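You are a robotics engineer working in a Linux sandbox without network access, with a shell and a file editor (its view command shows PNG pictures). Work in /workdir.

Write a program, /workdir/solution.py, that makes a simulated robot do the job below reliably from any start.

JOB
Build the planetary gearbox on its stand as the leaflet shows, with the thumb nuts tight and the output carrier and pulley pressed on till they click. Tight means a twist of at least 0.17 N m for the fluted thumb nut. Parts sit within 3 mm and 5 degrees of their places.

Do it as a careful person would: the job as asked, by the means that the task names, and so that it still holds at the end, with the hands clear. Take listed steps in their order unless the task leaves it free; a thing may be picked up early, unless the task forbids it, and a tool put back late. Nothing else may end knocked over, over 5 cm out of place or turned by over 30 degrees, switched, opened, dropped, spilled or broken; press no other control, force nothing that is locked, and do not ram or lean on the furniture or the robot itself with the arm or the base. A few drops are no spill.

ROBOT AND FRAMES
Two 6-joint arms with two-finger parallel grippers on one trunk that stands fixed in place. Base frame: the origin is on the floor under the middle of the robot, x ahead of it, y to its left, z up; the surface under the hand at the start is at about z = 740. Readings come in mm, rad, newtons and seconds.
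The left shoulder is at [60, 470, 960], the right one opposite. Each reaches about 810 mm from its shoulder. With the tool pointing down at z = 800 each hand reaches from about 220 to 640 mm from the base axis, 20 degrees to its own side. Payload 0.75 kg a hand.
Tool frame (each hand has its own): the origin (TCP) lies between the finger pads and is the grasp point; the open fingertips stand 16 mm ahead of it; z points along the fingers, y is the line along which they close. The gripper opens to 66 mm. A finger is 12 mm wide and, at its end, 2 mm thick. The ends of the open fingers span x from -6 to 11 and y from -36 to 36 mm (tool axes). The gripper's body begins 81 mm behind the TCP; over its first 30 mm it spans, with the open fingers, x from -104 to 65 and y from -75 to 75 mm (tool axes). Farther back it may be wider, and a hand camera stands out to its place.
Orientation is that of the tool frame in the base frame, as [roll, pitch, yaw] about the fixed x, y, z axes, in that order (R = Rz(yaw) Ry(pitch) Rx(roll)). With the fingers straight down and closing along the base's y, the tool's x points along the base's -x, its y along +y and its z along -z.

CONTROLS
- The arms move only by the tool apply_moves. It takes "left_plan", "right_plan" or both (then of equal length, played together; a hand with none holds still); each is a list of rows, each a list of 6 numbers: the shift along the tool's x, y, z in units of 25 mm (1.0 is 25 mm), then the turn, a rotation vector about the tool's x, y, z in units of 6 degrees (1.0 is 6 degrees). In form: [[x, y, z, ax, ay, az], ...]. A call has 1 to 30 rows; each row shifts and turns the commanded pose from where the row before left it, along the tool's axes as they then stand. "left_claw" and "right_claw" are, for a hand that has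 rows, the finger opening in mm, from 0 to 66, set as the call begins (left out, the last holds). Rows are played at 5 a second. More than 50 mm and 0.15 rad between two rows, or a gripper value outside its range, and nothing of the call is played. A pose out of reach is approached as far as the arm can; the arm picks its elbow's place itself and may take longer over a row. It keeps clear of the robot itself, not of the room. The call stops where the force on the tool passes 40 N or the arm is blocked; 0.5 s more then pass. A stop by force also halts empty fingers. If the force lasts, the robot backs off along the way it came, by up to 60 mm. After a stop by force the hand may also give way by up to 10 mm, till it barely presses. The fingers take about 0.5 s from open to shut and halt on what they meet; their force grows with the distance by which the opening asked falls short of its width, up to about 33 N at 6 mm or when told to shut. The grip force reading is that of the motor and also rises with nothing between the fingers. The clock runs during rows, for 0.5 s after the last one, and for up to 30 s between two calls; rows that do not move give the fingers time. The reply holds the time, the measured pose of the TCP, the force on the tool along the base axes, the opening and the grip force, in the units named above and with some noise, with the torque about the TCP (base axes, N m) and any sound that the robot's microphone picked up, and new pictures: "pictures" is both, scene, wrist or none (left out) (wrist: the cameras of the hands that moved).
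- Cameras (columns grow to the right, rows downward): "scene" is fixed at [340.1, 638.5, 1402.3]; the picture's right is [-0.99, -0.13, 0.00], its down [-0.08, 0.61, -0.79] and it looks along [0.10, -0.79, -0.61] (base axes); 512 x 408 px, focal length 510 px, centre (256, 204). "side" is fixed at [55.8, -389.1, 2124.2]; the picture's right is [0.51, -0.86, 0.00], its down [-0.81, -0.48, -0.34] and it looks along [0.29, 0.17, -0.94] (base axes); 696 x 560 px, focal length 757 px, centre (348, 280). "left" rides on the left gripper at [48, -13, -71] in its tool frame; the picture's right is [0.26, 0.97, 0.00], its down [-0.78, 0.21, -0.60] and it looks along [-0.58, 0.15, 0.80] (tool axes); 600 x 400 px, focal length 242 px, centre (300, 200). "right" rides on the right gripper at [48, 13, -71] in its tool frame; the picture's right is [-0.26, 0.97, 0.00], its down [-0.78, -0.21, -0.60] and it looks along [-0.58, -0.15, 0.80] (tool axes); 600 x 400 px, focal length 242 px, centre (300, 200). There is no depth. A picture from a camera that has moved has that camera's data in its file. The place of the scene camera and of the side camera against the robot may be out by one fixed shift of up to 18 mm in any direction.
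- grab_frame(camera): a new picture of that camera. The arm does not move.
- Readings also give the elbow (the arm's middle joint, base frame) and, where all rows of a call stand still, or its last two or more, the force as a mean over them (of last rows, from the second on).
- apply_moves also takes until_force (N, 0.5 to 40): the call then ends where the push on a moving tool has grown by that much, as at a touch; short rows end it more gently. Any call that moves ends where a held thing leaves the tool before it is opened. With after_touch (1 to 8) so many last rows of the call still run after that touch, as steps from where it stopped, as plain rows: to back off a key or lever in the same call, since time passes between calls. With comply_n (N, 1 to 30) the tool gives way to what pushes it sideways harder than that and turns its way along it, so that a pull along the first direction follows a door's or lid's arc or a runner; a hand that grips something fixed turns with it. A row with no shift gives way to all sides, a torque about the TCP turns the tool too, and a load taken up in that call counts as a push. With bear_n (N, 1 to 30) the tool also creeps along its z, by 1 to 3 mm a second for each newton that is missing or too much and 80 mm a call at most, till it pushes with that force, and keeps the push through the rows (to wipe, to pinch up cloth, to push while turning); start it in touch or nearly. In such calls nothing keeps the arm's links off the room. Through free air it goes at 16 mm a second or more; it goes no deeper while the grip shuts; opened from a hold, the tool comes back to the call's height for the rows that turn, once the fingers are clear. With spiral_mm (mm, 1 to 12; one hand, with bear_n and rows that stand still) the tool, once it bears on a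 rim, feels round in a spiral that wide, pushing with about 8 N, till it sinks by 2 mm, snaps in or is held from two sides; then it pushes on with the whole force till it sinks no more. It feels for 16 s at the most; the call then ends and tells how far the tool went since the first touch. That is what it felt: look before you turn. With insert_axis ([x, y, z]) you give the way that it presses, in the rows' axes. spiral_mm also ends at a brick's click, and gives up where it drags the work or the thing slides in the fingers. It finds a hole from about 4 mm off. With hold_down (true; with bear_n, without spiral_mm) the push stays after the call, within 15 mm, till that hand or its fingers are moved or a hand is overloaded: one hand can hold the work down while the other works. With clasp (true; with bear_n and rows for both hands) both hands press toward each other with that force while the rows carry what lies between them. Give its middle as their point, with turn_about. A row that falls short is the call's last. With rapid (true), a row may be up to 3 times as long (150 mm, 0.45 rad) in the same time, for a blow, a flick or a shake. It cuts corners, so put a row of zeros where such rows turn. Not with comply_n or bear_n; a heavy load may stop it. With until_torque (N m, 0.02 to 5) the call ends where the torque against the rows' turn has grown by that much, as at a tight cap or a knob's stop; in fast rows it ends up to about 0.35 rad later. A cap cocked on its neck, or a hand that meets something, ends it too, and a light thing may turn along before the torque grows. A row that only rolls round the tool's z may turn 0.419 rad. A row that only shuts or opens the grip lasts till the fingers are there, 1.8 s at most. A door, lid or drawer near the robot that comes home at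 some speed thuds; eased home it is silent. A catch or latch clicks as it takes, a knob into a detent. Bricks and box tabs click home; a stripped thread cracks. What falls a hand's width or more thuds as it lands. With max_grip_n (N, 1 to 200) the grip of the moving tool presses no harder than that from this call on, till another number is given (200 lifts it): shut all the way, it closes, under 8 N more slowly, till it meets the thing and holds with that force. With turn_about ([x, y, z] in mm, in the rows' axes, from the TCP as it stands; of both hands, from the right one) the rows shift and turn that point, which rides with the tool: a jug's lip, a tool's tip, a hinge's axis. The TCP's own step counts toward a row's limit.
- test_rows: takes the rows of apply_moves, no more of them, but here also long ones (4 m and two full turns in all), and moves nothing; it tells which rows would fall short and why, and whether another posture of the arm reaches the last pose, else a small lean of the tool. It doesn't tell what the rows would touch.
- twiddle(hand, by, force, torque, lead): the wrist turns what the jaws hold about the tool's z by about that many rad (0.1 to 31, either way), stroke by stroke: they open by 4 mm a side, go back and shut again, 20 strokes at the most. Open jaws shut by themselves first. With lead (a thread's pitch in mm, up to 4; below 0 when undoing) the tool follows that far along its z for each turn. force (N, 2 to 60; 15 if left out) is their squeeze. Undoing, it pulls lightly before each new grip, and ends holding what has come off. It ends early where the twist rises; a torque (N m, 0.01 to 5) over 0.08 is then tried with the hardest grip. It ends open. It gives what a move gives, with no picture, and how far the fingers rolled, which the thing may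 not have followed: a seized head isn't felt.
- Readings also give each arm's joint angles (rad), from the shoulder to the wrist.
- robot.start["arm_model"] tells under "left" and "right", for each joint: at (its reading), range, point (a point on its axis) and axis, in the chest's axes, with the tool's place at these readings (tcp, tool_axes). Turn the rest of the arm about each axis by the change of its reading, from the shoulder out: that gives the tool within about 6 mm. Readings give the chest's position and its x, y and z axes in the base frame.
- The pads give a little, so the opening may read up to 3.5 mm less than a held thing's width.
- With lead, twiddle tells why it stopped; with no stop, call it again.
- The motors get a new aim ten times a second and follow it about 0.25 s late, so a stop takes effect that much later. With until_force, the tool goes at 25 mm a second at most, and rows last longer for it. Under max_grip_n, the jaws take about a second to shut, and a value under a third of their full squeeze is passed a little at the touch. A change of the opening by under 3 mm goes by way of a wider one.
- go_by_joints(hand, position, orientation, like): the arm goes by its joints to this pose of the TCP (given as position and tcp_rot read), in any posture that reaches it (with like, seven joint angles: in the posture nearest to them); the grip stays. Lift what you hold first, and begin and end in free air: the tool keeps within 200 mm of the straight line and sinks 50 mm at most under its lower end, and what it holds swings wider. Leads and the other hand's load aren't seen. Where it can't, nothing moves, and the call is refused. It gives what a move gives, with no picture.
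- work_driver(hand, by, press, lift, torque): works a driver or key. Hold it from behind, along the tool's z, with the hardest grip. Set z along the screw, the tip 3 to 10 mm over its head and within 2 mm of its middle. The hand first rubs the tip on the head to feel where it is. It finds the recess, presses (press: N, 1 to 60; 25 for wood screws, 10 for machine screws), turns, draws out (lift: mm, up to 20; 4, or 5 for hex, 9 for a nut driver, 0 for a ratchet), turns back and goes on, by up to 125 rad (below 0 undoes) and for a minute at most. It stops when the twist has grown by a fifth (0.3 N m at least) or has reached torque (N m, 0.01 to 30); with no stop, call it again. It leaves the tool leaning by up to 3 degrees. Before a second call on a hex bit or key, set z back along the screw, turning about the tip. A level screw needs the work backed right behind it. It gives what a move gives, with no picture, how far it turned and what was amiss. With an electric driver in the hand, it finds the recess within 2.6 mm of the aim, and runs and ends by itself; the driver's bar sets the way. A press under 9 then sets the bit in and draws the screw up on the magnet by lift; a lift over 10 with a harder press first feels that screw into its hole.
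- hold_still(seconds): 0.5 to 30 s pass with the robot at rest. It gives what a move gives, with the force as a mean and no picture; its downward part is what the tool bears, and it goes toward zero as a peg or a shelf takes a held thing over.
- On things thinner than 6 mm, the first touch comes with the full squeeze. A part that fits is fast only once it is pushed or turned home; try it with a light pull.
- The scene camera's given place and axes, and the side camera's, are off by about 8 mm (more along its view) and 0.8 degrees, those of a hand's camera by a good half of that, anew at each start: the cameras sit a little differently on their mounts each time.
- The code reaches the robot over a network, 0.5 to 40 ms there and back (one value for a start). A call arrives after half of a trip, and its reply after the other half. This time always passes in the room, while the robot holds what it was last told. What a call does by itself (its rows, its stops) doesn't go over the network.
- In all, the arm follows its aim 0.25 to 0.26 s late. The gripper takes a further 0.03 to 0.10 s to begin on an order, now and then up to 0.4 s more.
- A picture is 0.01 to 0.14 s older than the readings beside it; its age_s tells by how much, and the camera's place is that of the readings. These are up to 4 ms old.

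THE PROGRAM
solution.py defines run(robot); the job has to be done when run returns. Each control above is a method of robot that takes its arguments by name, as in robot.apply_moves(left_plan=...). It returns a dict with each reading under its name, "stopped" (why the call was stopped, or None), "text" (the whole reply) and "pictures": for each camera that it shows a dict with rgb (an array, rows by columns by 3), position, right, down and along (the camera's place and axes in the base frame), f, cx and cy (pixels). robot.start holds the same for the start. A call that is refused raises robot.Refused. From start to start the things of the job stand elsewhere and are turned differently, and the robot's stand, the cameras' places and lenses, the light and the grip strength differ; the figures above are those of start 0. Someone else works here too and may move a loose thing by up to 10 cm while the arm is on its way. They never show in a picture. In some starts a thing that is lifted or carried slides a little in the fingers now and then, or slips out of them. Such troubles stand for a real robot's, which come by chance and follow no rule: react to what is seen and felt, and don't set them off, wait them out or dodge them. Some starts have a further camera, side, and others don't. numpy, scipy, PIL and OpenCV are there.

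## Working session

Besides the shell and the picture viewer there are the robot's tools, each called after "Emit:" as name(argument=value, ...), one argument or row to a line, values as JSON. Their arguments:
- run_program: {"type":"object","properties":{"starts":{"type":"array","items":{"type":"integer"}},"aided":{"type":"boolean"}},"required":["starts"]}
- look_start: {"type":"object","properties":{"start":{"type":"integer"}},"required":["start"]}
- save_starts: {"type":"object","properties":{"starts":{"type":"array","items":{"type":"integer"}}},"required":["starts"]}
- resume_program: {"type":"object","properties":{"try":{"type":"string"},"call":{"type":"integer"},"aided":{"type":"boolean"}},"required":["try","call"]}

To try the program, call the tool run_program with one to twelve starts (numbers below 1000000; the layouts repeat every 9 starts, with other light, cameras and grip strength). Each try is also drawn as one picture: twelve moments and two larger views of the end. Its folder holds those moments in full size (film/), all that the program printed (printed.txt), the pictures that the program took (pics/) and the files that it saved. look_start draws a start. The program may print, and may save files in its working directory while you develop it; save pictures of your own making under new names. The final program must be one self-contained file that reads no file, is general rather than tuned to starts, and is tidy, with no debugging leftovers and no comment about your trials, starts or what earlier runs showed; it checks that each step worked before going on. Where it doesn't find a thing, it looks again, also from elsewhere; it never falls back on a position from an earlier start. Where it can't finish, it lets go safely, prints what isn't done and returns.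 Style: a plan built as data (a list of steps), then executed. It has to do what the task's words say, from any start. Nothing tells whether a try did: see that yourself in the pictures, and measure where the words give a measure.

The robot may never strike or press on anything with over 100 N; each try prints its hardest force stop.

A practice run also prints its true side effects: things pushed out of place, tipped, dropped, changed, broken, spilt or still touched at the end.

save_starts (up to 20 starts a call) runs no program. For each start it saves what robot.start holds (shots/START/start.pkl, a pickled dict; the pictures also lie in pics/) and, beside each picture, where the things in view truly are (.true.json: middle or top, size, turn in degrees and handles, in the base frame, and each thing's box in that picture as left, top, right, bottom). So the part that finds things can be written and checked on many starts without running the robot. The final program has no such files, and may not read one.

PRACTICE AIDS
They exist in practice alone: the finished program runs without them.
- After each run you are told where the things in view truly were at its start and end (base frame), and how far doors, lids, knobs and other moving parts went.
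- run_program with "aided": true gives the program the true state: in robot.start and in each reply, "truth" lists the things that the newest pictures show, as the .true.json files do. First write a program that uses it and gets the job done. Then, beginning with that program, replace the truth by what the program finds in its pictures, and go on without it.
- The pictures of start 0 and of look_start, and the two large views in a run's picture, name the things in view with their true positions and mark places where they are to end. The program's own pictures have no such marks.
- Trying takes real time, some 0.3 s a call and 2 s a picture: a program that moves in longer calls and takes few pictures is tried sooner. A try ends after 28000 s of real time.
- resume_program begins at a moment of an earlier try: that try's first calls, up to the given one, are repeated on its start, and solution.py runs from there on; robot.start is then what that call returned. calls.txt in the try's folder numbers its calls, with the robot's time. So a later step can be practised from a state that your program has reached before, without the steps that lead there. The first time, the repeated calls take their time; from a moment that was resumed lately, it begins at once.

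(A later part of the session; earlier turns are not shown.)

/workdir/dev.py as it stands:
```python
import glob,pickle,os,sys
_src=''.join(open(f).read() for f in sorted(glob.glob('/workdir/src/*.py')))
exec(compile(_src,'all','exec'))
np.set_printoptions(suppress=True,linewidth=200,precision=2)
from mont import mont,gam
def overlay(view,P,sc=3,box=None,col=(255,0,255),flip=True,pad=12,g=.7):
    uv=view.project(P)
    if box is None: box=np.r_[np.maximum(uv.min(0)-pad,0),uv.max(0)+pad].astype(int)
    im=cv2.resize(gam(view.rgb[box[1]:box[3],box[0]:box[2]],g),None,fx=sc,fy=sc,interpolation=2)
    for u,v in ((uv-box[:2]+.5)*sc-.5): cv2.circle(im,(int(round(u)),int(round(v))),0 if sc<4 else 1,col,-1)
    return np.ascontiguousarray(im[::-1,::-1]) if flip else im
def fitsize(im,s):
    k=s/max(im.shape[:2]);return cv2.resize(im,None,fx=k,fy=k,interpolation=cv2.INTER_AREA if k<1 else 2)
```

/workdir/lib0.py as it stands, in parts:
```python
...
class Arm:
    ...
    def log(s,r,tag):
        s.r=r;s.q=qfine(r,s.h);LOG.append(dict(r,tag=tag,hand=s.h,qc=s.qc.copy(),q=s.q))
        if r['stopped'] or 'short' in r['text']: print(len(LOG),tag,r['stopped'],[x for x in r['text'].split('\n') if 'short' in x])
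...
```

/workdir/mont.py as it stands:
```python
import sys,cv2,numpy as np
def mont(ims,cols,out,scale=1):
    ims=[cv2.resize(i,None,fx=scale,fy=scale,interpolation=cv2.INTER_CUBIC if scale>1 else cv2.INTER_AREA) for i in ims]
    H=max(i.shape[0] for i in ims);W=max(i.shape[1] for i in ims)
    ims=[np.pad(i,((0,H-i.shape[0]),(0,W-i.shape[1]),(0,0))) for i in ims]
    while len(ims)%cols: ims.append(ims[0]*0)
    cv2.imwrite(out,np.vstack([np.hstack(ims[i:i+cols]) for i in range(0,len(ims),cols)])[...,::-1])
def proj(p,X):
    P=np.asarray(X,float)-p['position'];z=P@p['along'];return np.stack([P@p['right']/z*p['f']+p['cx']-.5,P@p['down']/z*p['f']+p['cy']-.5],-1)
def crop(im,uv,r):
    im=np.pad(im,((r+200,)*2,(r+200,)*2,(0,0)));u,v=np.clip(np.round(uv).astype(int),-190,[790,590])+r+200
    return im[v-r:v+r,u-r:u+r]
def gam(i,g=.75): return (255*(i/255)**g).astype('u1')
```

```bash
cd /workdir && cat bundle.py && python3 -c "
import pickle
print(pickle.load(open('dims.pkl','rb')))" && cat solution.py | tail -35
```

```text
from dev import *
from scipy.spatial import cKDTree
D=dict(stand=dict(R=50.5,t=4,hx=65,hy=61,cr=9,ph=12,po=25,pi=21.6,sh=42,sr=6.5,th=102,tr=2.9,sx=57,sy=53,scr=3,sch=5.5),
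 motor=dict(h1=8,h2=30,h3=38,h4=40,h5=62,a=21.15,c=27,a2=20.8,c2=25,hr=1.5,hR=21.92,br=11,sr=2.5),
 ring=dict(R=50.5,f=3,h=21,ro=44,lr=7,ri=11.5,hr=3.3,t0=34.4,t1=38.5,w0=2.3,w1=.8),
 carrier=dict(P=24,a=24.4,c=7.4,t=5,h=31,hr=2.8,pr=3),
 sun=dict(h1=10,h2=19,hub=7.3,b=2.7,r0=9.3,r1=13.6,w0=1.35,w1=1.45,w2=1.3,w3=.85,w4=.5),
 planet=dict(h1=10,h2=19,hub=7.3,b=3.3,r0=9.3,r1=13.6,w0=1.35,w1=1.45,w2=1.3,w3=.85,w4=.5),
 output=dict(P=24,a=24.4,c=7.4,t=6,h=50.5,hr=3.3,sr=5),
 bridge=dict(R=50.5,h1=22,h2=28,h3=31,h4=36,lr=7,ar=7,hr=3.3,ro=16.5,ri=6,rp=13.3),
 nut=dict(h1=3,h2=15,r1=7,b=3,r=10.9,am=1.1,ins=4.5),
 bearing=dict(h=8,r=13,b=5.2,m1=11.3,m2=7.3),collar=dict(h=8,r=8.5,b=5.3),
 pulley=dict(h1=4,h2=5,h3=15,h4=16,r0=9,r=14,r2=11.5,b=5.1))
if os.path.exists('dims.pkl'): 
    for k,v in pickle.load(open('dims.pkl','rb')).items(): D[k].update(v)
class O:
    def __init__(s,d): s.__dict__.update(d)
def build(n,d):
    p=O(d)
    lugs=lambda r: around(3,disc(r,p.R));arms=lambda r: around(3,plate((p.R+r)/2,r,r-.01,(p.R+r)/2));pins=lambda r:around(4,disc(r,p.P))
    ch=lambda h,a: both(plate(h,h),turned(plate(a,a),np.pi/4))
    if n=='stand': return Shape([(0,p.t,plate(p.hx,p.hy,p.cr)),(p.t,p.ph,cut(plate(p.po,p.po),plate(p.pi,p.pi))),(p.t,p.sh,lugs(p.sr)),(p.sh,p.th,lugs(p.tr)),(p.t,p.sch,lambda x,y:np.hypot(abs(x)-p.sx,abs(y)-p.sy)-p.scr)],size=70,turns=1,spacing=1.6)
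    if n=='motor': return Shape([(0,p.h1,ch(p.a,p.c)),(p.h1,p.h2,ch(p.a2,p.c2)),(p.h2,p.h3,cut(ch(p.a,p.c),turned(around(4,disc(p.hr,p.hR)),np.pi/4))),(p.h3,p.h4,disc(p.br)),(p.h4,p.h5,disc(p.sr))],[(p.h1,ch(p.a-.3,p.c-.3)),(p.h2,ch(p.a,p.c))][1:],size=24,turns=4)
    if n=='ring':
        it=turned(toothed(36,(p.t0,p.t1),(p.w0,p.w1)),rad(5));o=join(disc(p.ro),arms(p.lr))
        return Shape([(0,p.f,cut(o,disc(p.ri),lugs(p.hr))),(p.f,p.h,cut(o,it,lugs(p.hr)))],size=60,turns=3,spacing=1.2)
    if n in('carrier','output'): sq=turned(plate(p.a,p.a,p.c),np.pi/4)
    if n=='carrier': return Shape([(0,p.t,cut(sq,disc(p.hr))),(p.t,p.h,pins(p.pr))],size=33,turns=4)
    if n=='output': return Shape([(0,p.t,cut(sq,pins(p.hr))),(p.t,p.h,disc(p.sr))],size=33,turns=4)
    if n in('sun','planet'):
        t=toothed(12,(p.r0,11.3,12,13,p.r1),(p.w0,p.w1,p.w2,p.w3,p.w4));return Shape([(0,p.h1,cut(t,disc(p.b))),(p.h1,p.h2,cut(disc(p.hub),disc(p.b)))],size=15,turns=12,spacing=.6)
    if n=='bridge': return Shape([(0,p.h1,cut(lugs(p.lr),lugs(p.hr))),(p.h1,p.h2,cut(join(arms(p.ar),disc(p.ro)),lugs(p.hr),disc(p.ri))),(p.h2,p.h3,cut(disc(p.ro),disc(p.ri))),(p.h3,p.h4,cut(disc(p.ro),disc(p.rp)))],size=60,turns=3,spacing=1.2)
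    if n=='nut':
        fl=lambda x,y:np.hypot(x,y)-p.r-p.am*(1-2*abs(np.sin(4*np.arctan2(y,x)))**1.3)
        return Shape([(0,p.h1,cut(disc(p.r1),disc(p.b))),(p.h1,p.h2,cut(fl,disc(p.b)))],[(p.h2,disc(p.ins))],size=14,turns=8,spacing=.6)
    if n=='bearing': return Shape([(0,p.h,cut(disc(p.r),disc(p.b)))],[(p.h,disc(p.m1)),(p.h,disc(p.m2))],size=14,spacing=.7)
    if n=='collar': return Shape([(0,p.h,cut(disc(p.r),disc(p.b)))],size=10,spacing=.6)
    if n=='pulley': return Shape([(a,b,cut(disc(r),disc(p.b))) for a,b,r in((0,p.h1,p.r0),(p.h1,p.h2,p.r),(p.h2,p.h3,p.r2),(p.h3,p.h4,p.r))],size=15,spacing=.7)
if __name__=='__main__':
  L=[l for l in pickle.load(open('runs/009_start0/log.pkl','rb')) if l['tag'] and l['tag'].split()[0] not in('grip','gap')]
  S={n:build(n,d) for n,d in D.items()}
  blind={}
  for h in('left','right'):
    m=np.percentile([l['pictures'][h]['rgb'].max(2) for l in L if l['hand']==h],85,axis=0)<75
    m[:135]=0;blind[h]=np.where(cv2.dilate(m.astype('u1'),np.ones((7,7)))>0,0,1e4)
  V=[]
  for l in L:
    v=View(l['pictures'][l['hand']]);v.blind=blind[l['hand']];v.tag=l['tag'];v.l=l;V.append(v)
  if os.path.exists('bstate.pkl'):
    parts,poses=pickle.load(open('bstate.pkl','rb'))
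    for v,p in zip(V,poses): v.pose=p
  else:
    parts=[['stand',535,-94,0],['sun',351,-125,-113],['motor',408,-50,-55],['ring',632.5,43,2],['carrier',616,197,-69],['bridge',641.5,-227,2],['bearing',575,-262,0],['collar',474,-424,0],['planet',453,-200,68],['planet',440,-275,150],['planet',450,-138,18],['planet',548,-204,87],['output',557,-354,-91],['pulley',342,-339,0],['nut',633,-425,-78],['nut',706,-447,-114],['nut',435,-505,-64]]
    parts=[[n,np.array([x,y,rad(a)])] for n,x,y,a in parts]
    W=[(S[n],upright(p[0],p[1],740,p[2])) for n,p in parts]
    for v in V:
        th=[w for w in W if norm(w[1][:3,3]-v.pose[:3,3])<330 and v.inside(v.project(w[1][:3,3]),-40)]
        P,T=visible_edges(v,th);best=None
        for roll in(-5,-3,-1,1,3,5):
          for dz in(-12,-6,0,6):
            v.pose=v.given@from_twist([0,0,dz,0,0,rad(roll)]);s,sc=best_shift(v,P,T,26)
            if best is None or sc>best[0]: best=sc,v.pose@from_twist([0,0,0,s[1]/v.f,-s[0]/v.f,0])
        v.pose=best[1]
        for it in range(2):
            P,T=visible_edges(v,th);M,q,_=fit_edges(v,P,T,v.pose,[10]*3+[.1]*3,blurs=(4,3,2,1.5,1));v.pose=inv(M)@v.pose
        e=to_twist(inv(v.given)@v.pose);print(v.tag,round(q,2),e[:3],deg(e[3:]))
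    # yaw search per part
    for pt,w in zip(parts,W):
        sh=w[0]
        if sh.turns>2:
            vs=sorted([v for v in V if v.inside(v.project(w[1][:3,3]),20)],key=lambda v:norm(v.pose[:3,3]-w[1][:3,3]))[:3];b=[]
            for a in np.arange(0,sh.period,sh.period/(8 if sh.turns>4 else 24)):
                b.append((sum(best_shift(v,*visible_edges(v,[(sh,w[1]@upright(0,0,0,a))]),5)[1] for v in vs),a))
            print(pt[0],deg(max(b)[1]),max(b)[0]);pt[1][2]+=max(b)[1]
    pickle.dump((parts,[v.pose for v in V]),open('bstate.pkl','wb'));pickle.dump([p[1].copy() for p in parts],open('bprior.pkl','wb'))
  prior=pickle.load(open('bprior.pkl','rb'))
  keys=[(n,k) for n in D for k in D[n]]
  for blur in map(float,sys.argv[1:]):
    S={n:build(n,d) for n,d in D.items()};Sd={(n,k):build(n,{**D[n],k:D[n][k]+.25}) for n,k in keys}
    W=[(S[n],upright(p[0],p[1],740,p[2])) for n,p in parts]
    nv,npart=len(V),len(parts);N=6*nv+3*npart+len(keys);obs=[]
    for iv,v in enumerate(V):
        for ip,(n,p) in enumerate(parts):
            w=W[ip];dist=norm(w[1][:3,3]-v.pose[:3,3])
            if dist>330 or not v.inside(v.project(w[1][:3,3]),-30): continue
            P,T=visible_edges(v,[w],[x for x in W if x is not w and norm(x[1][:3,3]-v.pose[:3,3])<dist+60])
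            if len(P)<20: continue
            b=inv(v.pose);loc=carry(b,P);es=EdgeSearch(v,loc,T@b[:3,:3].T,int(2.5*blur+1.5))
            Pl,Tl=carry(inv(w[1]),P),T@w[1][:3,:3];eye=carry(inv(w[1]),v.pose[:3,3]);B=[];idx=[]
            for k in D[n]:
                e=Sd[n,k].edges(eye);e0=S[n].edges(eye)
                f=lambda P,T:np.c_[P,2*abs(T)]
                d,j=cKDTree(f(e[:,:3],e[:,3:6])).query(f(Pl,Tl));dp=e[j,:3]-Pl;tt=Tl+e[j,3:6]*np.sign((Tl*e[j,3:6]).sum(1))[:,None];tt/=norm(tt)[:,None]+1e-9
                dp-=tt*(dp*tt).sum(1)[:,None];dp[(norm(dp)>.6)|(norm(dp)<.03)]=0
                B.append(dp/.25@w[1][:3,:3].T);idx.append(6*nv+3*npart+keys.index((n,k)))
            c=v.pose[:3,3]
            B=[-np.tile(a,(len(P),1)) for a in np.eye(3)]+[-np.cross(a,P-c) for a in np.eye(3)]+[np.tile(a,(len(P),1)) for a in np.eye(3)[:2]]+[np.cross(UP,P-w[1][:3,3])]+B
            idx=list(range(6*iv,6*iv+6))+list(range(6*nv+3*ip,6*nv+3*ip+3))+idx
            obs.append((es,loc,np.array(B)@b[:3,:3].T,np.array(idx),min(1,(130/dist)**2)))
    x=np.zeros(N)
    for it in range(6):
        H=np.zeros((N,N));g=np.zeros(N);tot=0;cnt=0
        for es,loc,B,idx,wt in obs:
            gap,tr,sl=es.pull(loc+np.tensordot(x[idx],B,1),blur);J=np.einsum('kni,ni->nk',B,sl);w=tr*wt/blur**2*.2
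            H[np.ix_(idx,idx)]+=J.T@(J*w[:,None]);g[idx]+=J.T@(w*gap);tot+=(tr*(abs(gap)<.8)).sum();cnt+=len(tr)
        lam=np.r_[np.tile([.01]*3+[100]*3,nv),np.tile([.1,.1,100],npart),np.full(len(keys),4.)];H+=np.diag(lam);g-=lam*x
        for ip,(n,p) in enumerate(parts):
            if n not in('stand','ring','bridge'):
                for a in(0,1): i=6*nv+3*ip+a;H[i,i]+=40;g[i]+=40*(prior[ip][a]-p[a]-x[i])
        x+=np.linalg.solve(H,g)
    for iv,v in enumerate(V): d=x[6*iv:6*iv+6];v.pose=frame(v.pose[:3,3]+d[:3],from_twist(d)[:3,:3]@v.pose[:3,:3])
    for ip,pt in enumerate(parts): pt[1]=pt[1]+x[6*nv+3*ip:6*nv+3*ip+3]
    for (n,k),d in zip(keys,x[6*nv+3*npart:]): D[n][k]+=d
    print('blur',blur,tot/cnt,flush=True)
    pickle.dump((parts,[v.pose for v in V]),open('bstate.pkl','wb'));pickle.dump(D,open('dims.pkl','wb'))
  for n in D: print(n,{k:round(float(v),2) for k,v in D[n].items()})
  print([(n,(p-q)[:2].round(1).tolist(),round(deg(p[2]),1)) for (n,p),q in zip(parts,prior)])
{'stand': {'R': np.float64(49.948533888484505), 't': np.float64(5.7853438023137045), 'hx': np.float64(65.97901898896194), 'hy': np.float64(61.96190144951355), 'cr': np.float64(10.798871155347896), 'ph': np.float64(15.664000594519184), 'po': np.float64(25.42259879672307), 'pi': np.float64(21.440581110647464), 'sh': np.float64(43.852615145213086), 'sr': np.float64(7.291076707941018), 'th': np.float64(100.90625994073203), 'tr': np.float64(2.5285711516599747), 'sx': np.float64(56.3292844396033), 'sy': np.float64(52.55980660963519), 'scr': np.float64(2.2789808127335554), 'sch': np.float64(5.553194945644198)}, 'motor': {'h1': np.float64(8.914038967676326), 'h2': np.float64(29.56771758784389), 'h3': np.float64(37.722003224737215), 'h4': np.float64(39.534739516172785), 'h5': np.float64(61.049654703660934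), 'a': np.float64(21.1268694845478), 'c': np.float64(26.913685920242685), 'a2': np.float64(21.08110926796456), 'c2': np.float64(25.105613825824545), 'hr': np.float64(1.2014698416181515), 'hR': np.float64(21.873201511452432), 'br': np.float64(10.862459183532398), 'sr': np.float64(2.3549046998412067)}, 'ring': {'R': np.float64(50.187169967632215), 'f': np.float64(4.781237281796442), 'h': np.float64(20.854377534236594), 'ro': np.float64(44.19520546056188), 'lr': np.float64(7.975564437161943), 'ri': np.float64(11.597086275432087), 'hr': np.float64(3.270695853669927), 't0': np.float64(34.84784760489986), 't1': np.float64(38.574145746271675), 'w0': np.float64(2.5778071463145955), 'w1': np.float64(0.7575278321017114)}, 'carrier': {'P': np.float64(24.116215075000284), 'a': np.float64(24.611575448570676), 'c': np.float64(7.824242579981709), 't': np.float64(4.847011995704461), 'h': np.float64(30.201191256678992), 'hr': np.float64(2.553588494718787), 'pr': np.float64(3.4143403755231803)}, 'sun': {'h1': np.float64(9.79579063730114), 'h2': np.float64(18.55565208809263), 'hub': np.float64(7.306042289758689), 'b': np.float64(2.570156116252627), 'r0': np.float64(9.49848509041111), 'r1': np.float64(13.6144522315616), 'w0': np.float64(1.4998444543261342), 'w1': np.float64(1.388128272672278), 'w2': np.float64(1.2816362656029987), 'w3': np.float64(0.8442329455642764), 'w4': np.float64(0.35824386338605263)}, 'planet': {'h1': np.float64(9.792485288572774), 'h2': np.float64(18.554163658804136), 'hub': np.float64(7.325003293954084), 'b': np.float64(3.529456194363339), 'r0': np.float64(9.44433179887869), 'r1': np.float64(13.617789845380157), 'w0': np.float64(1.4749569668491926), 'w1': np.float64(1.3553488504940474), 'w2': np.float64(1.2739602167532404), 'w3': np.float64(0.8465354165451636), 'w4':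 np.float64(0.4268281174072103)}, 'output': {'P': np.float64(23.944315470310094), 'a': np.float64(24.505788042600315), 'c': np.float64(8.034603408881697), 't': np.float64(6.8532780922451275), 'h': np.float64(49.359297249311965), 'hr': np.float64(3.6261361752592136), 'sr': np.float64(4.926145335816517)}, 'bridge': {'R': np.float64(49.96504862878688), 'h1': np.float64(19.72238337173179), 'h2': np.float64(25.770972603418777), 'h3': np.float64(29.927928149731986), 'h4': np.float64(35.23055422707354), 'lr': np.float64(7.8114244405851565), 'ar': np.float64(7.983960534158417), 'hr': np.float64(3.3104218829126864), 'ro': np.float64(17.823123542372503), 'ri': np.float64(6.2364612616918516), 'rp': np.float64(12.993901023044609)}, 'nut': {'h1': np.float64(3.5775737191081403), 'h2': np.float64(14.663929251940269), 'r1': np.float64(7.396679668495061), 'b': np.float64(3.2169033700442617), 'r': np.float64(11.326136101384789), 'am': np.float64(0.6022247697792448), 'ins': np.float64(4.4645661674194175)}, 'bearing': {'h': np.float64(7.834932662666093), 'r': np.float64(12.694600977370207), 'b': np.float64(5.692827037050089), 'm1': np.float64(10.90990773237462), 'm2': np.float64(7.4868414836766775)}, 'collar': {'h': np.float64(7.276069100564276), 'r': np.float64(8.3949984041025), 'b': np.float64(5.25795176639908)}, 'pulley': {'h1': np.float64(5.377264244819765), 'h2': np.float64(6.996589601589223), 'h3': np.float64(15.696479338076244), 'h4': np.float64(14.746508769272696), 'r0': np.float64(7.147966775017339), 'r': np.float64(14.393966837531659), 'r2': np.float64(12.966062098126564), 'b': np.float64(5.108073301827489)}}
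    try: main(robot)
    finally: save()
def main(robot):
    L,R=Arm(robot,'left'),Arm(robot,'right')
    L.jump([330,170,960],lean(-80,25))
    for yaw in (90,45,0,-45,-90):
        R.jump([380,-70,830],lean(yaw,0));L.pic(f'grip {yaw}')
    R.jump([380,-70,950],lean(0,0))
    L.jump([400,300,950],lean(-20,10))
    for g in (0,10,20,30,40,50,66): R.qs([R.qc]*4,right_claw=g);R.pic(f'gap {g}')
    def views(A,name,c,top,dist=105,V=((0,-10),(0,10),(-30,28),(0,28),(30,28),(0,40))):
        c=np.array(c,float)
        az=np.degrees(np.arctan2(c[1]-SH[A.h][1],c[0]-60))
        A.jump([c[0]-60*np.cos(np.radians(az)),c[1]-60*np.sin(np.radians(az)),930],lean(az,30))
        for dy,t in V:
            Rm=lean(az+dy,t)
            sg=1 if A.h=='right' else -1
            for d in range(dist,300,5):
                p=c-Rm@(np.array([48,13*sg,-71])+d*np.array([-.3,-.08*sg,.95]))
                if p[2]>top+42 and reach(A.h,p,Rm)<597: break
            else: continue
            A.jump(p,Rm);A.pic(f'{name} {dy} {t} {d}')
    views(R,'pulley',[342,-339,748],756)
    views(R,'sun',[351,-125,749],760)
    views(R,'planet',[440,-275,749],760)
    views(R,'collar',[474,-424,744],750)
    views(R,'nut',[435,-505,748],756)
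    views(R,'out',[557,-354,760],785)
    views(R,'bearing',[575,-262,744],765)
    views(R,'bridge',[654,-227,760],780)
    views(R,'motor',[408,-50,771],800)
    views(R,'stand',[535,-94,771],845,V=((0,0),(0,10),(-40,20),(0,20),(40,20),(0,35),(-60,25),(60,25)))
    R.jump([400,-300,950],lean(10,10))
    views(L,'carrier',[616,197,750],770)
    views(L,'ring',[639,43,750],770)
```

View /workdir/start0/pics/000_scene.png

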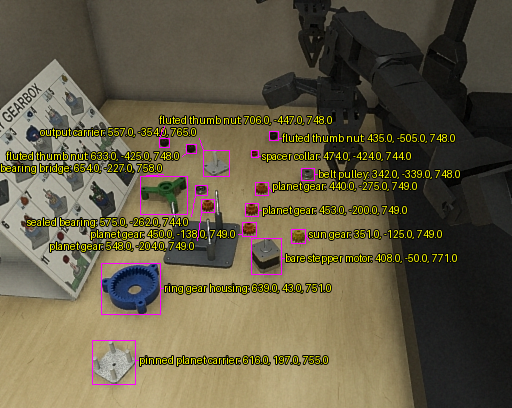

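View /workdir/start0/pics/000_side.png

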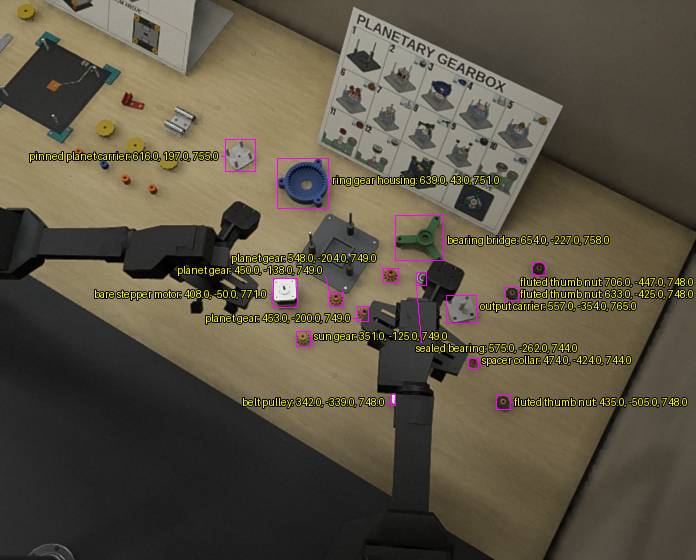

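```bash
cd /workdir && cat > /tmp/a.py <<'E'
from dev import *
L=pickle.load(open('runs/009_start0/log.pkl','rb'))
G=[l for l in L if l['tag'].startswith('gap')]
print([(l['tag'],l['right_finger_gap']) for l in G])
ims=[gam(l['pictures']['right']['rgb'],.5)[100:400,:] for l in (G[0],G[3],G[6])]
mont(ims,1,'v/a.png',1.6)
G=[l for l in L if l['tag'].startswith('grip')]
mont([gam(l['pictures']['left']['rgb'],.5)[::-1,::-1] for l in G[:4]],2,'v/b.png',1.2)
E
PYTHONPATH=. python3 /tmp/a.py
```

```text
Traceback (most recent call last):
  File "/tmp/a.py", line 1, in <module>
    from dev import *
  File "/workdir/dev.py", line 3, in <module>
    exec(compile(_src,'all','exec'))
    ~~~~^^^^^^^^^^^^^^^^^^^^^^^^^^^^
  File "all", line 1, in <module>
    import glob,pickle,os,sys
    ^^^^^^^^^^
ModuleNotFoundError: No module named 'cv2'
```

View /workdir/v/a.png

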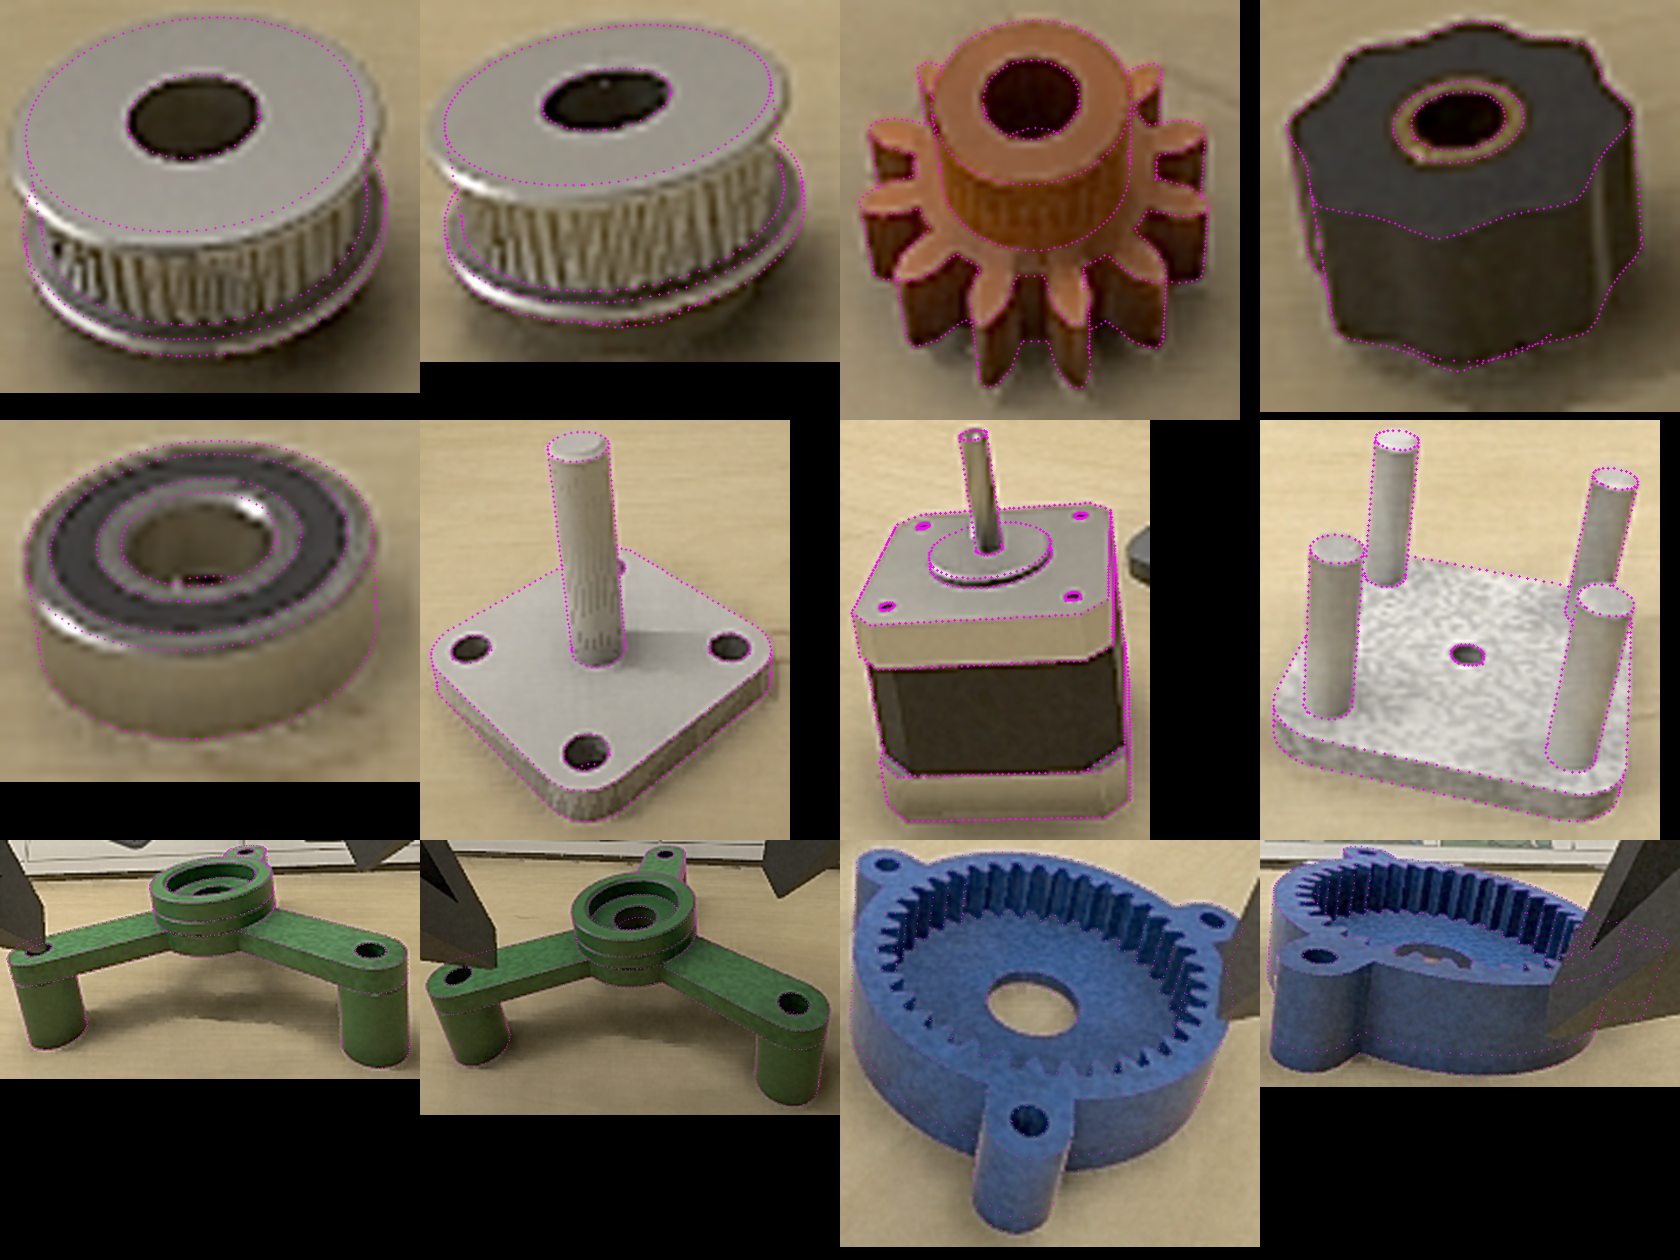

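View /workdir/v/b.png

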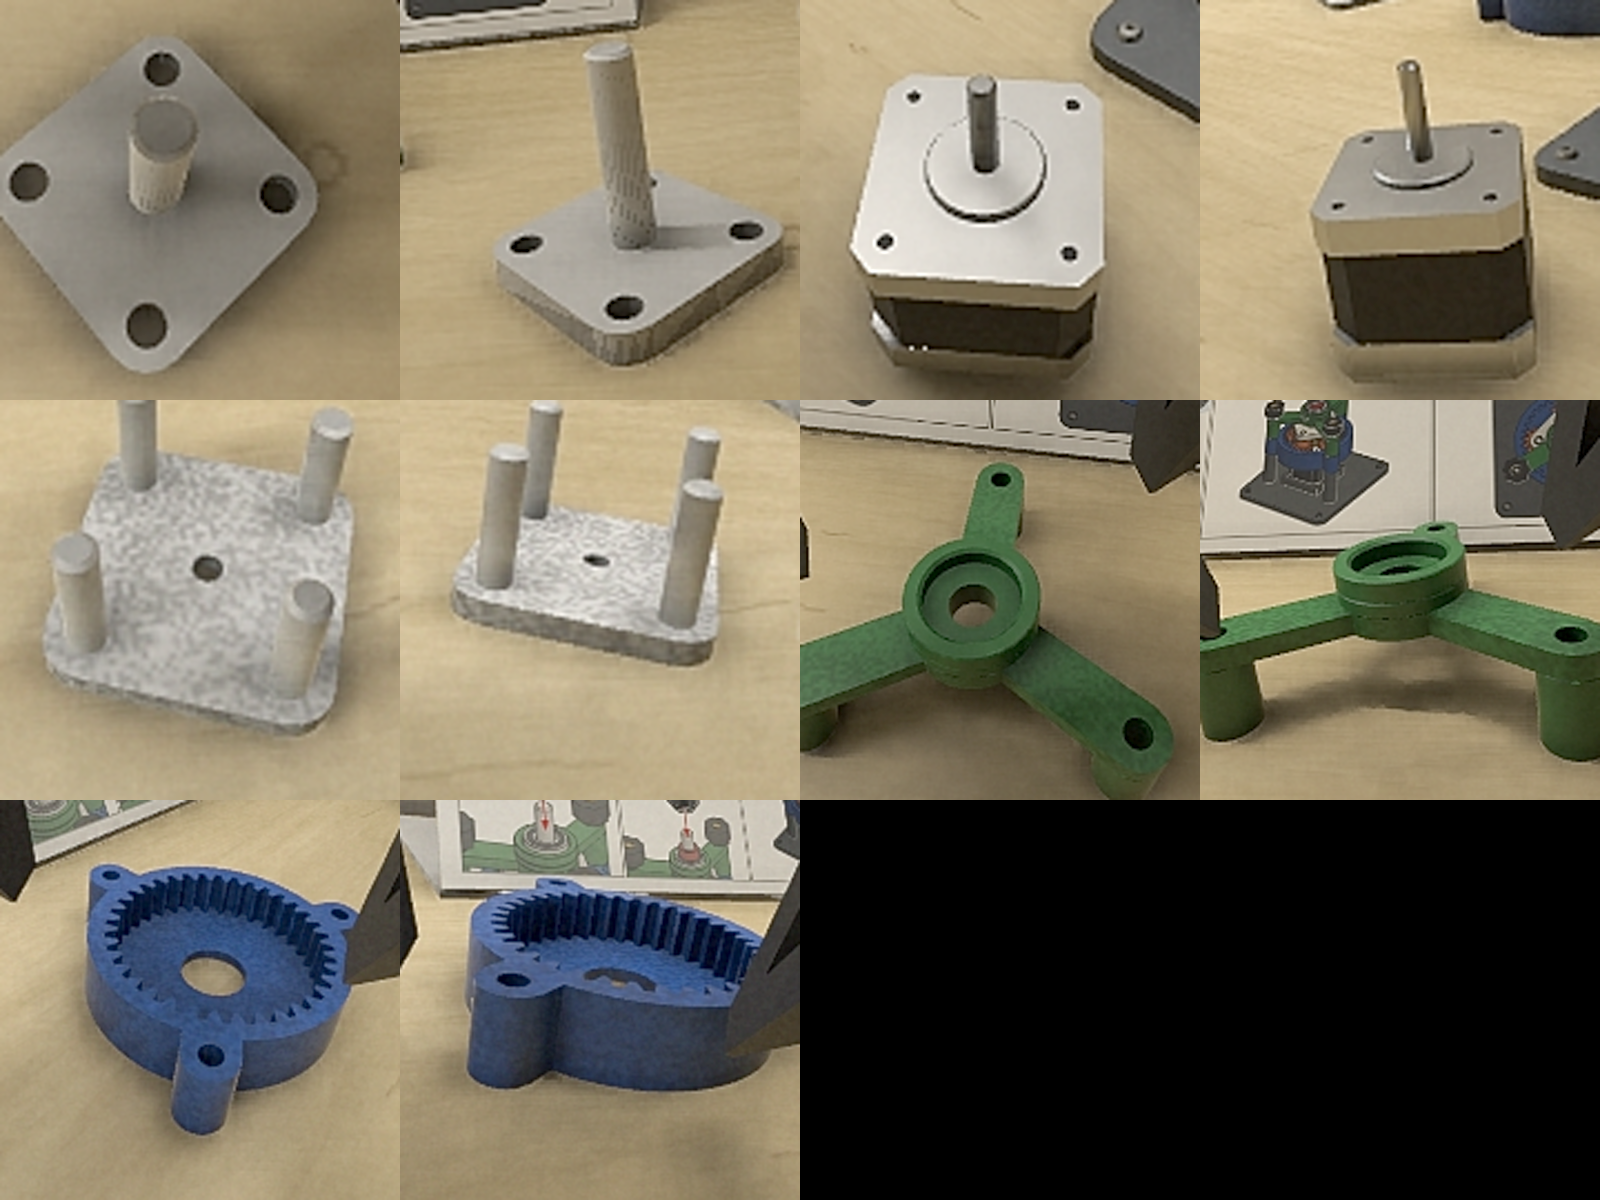

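```bash
cd /workdir && echo $PYTHONPATH && cat > py <<'E'
#!/bin/bash
cd /workdir; PYTHONPATH=$PYTHONPATH:/workdir exec python3 "$@"
E
chmod +x py && ./py /tmp/a.py
```

```text
[('gap 0', 0.0), ('gap 10', 9.9), ('gap 20', 20.1), ('gap 30', 30.0), ('gap 40', 39.9), ('gap 50', 50.2), ('gap 66', 66.1)]
```

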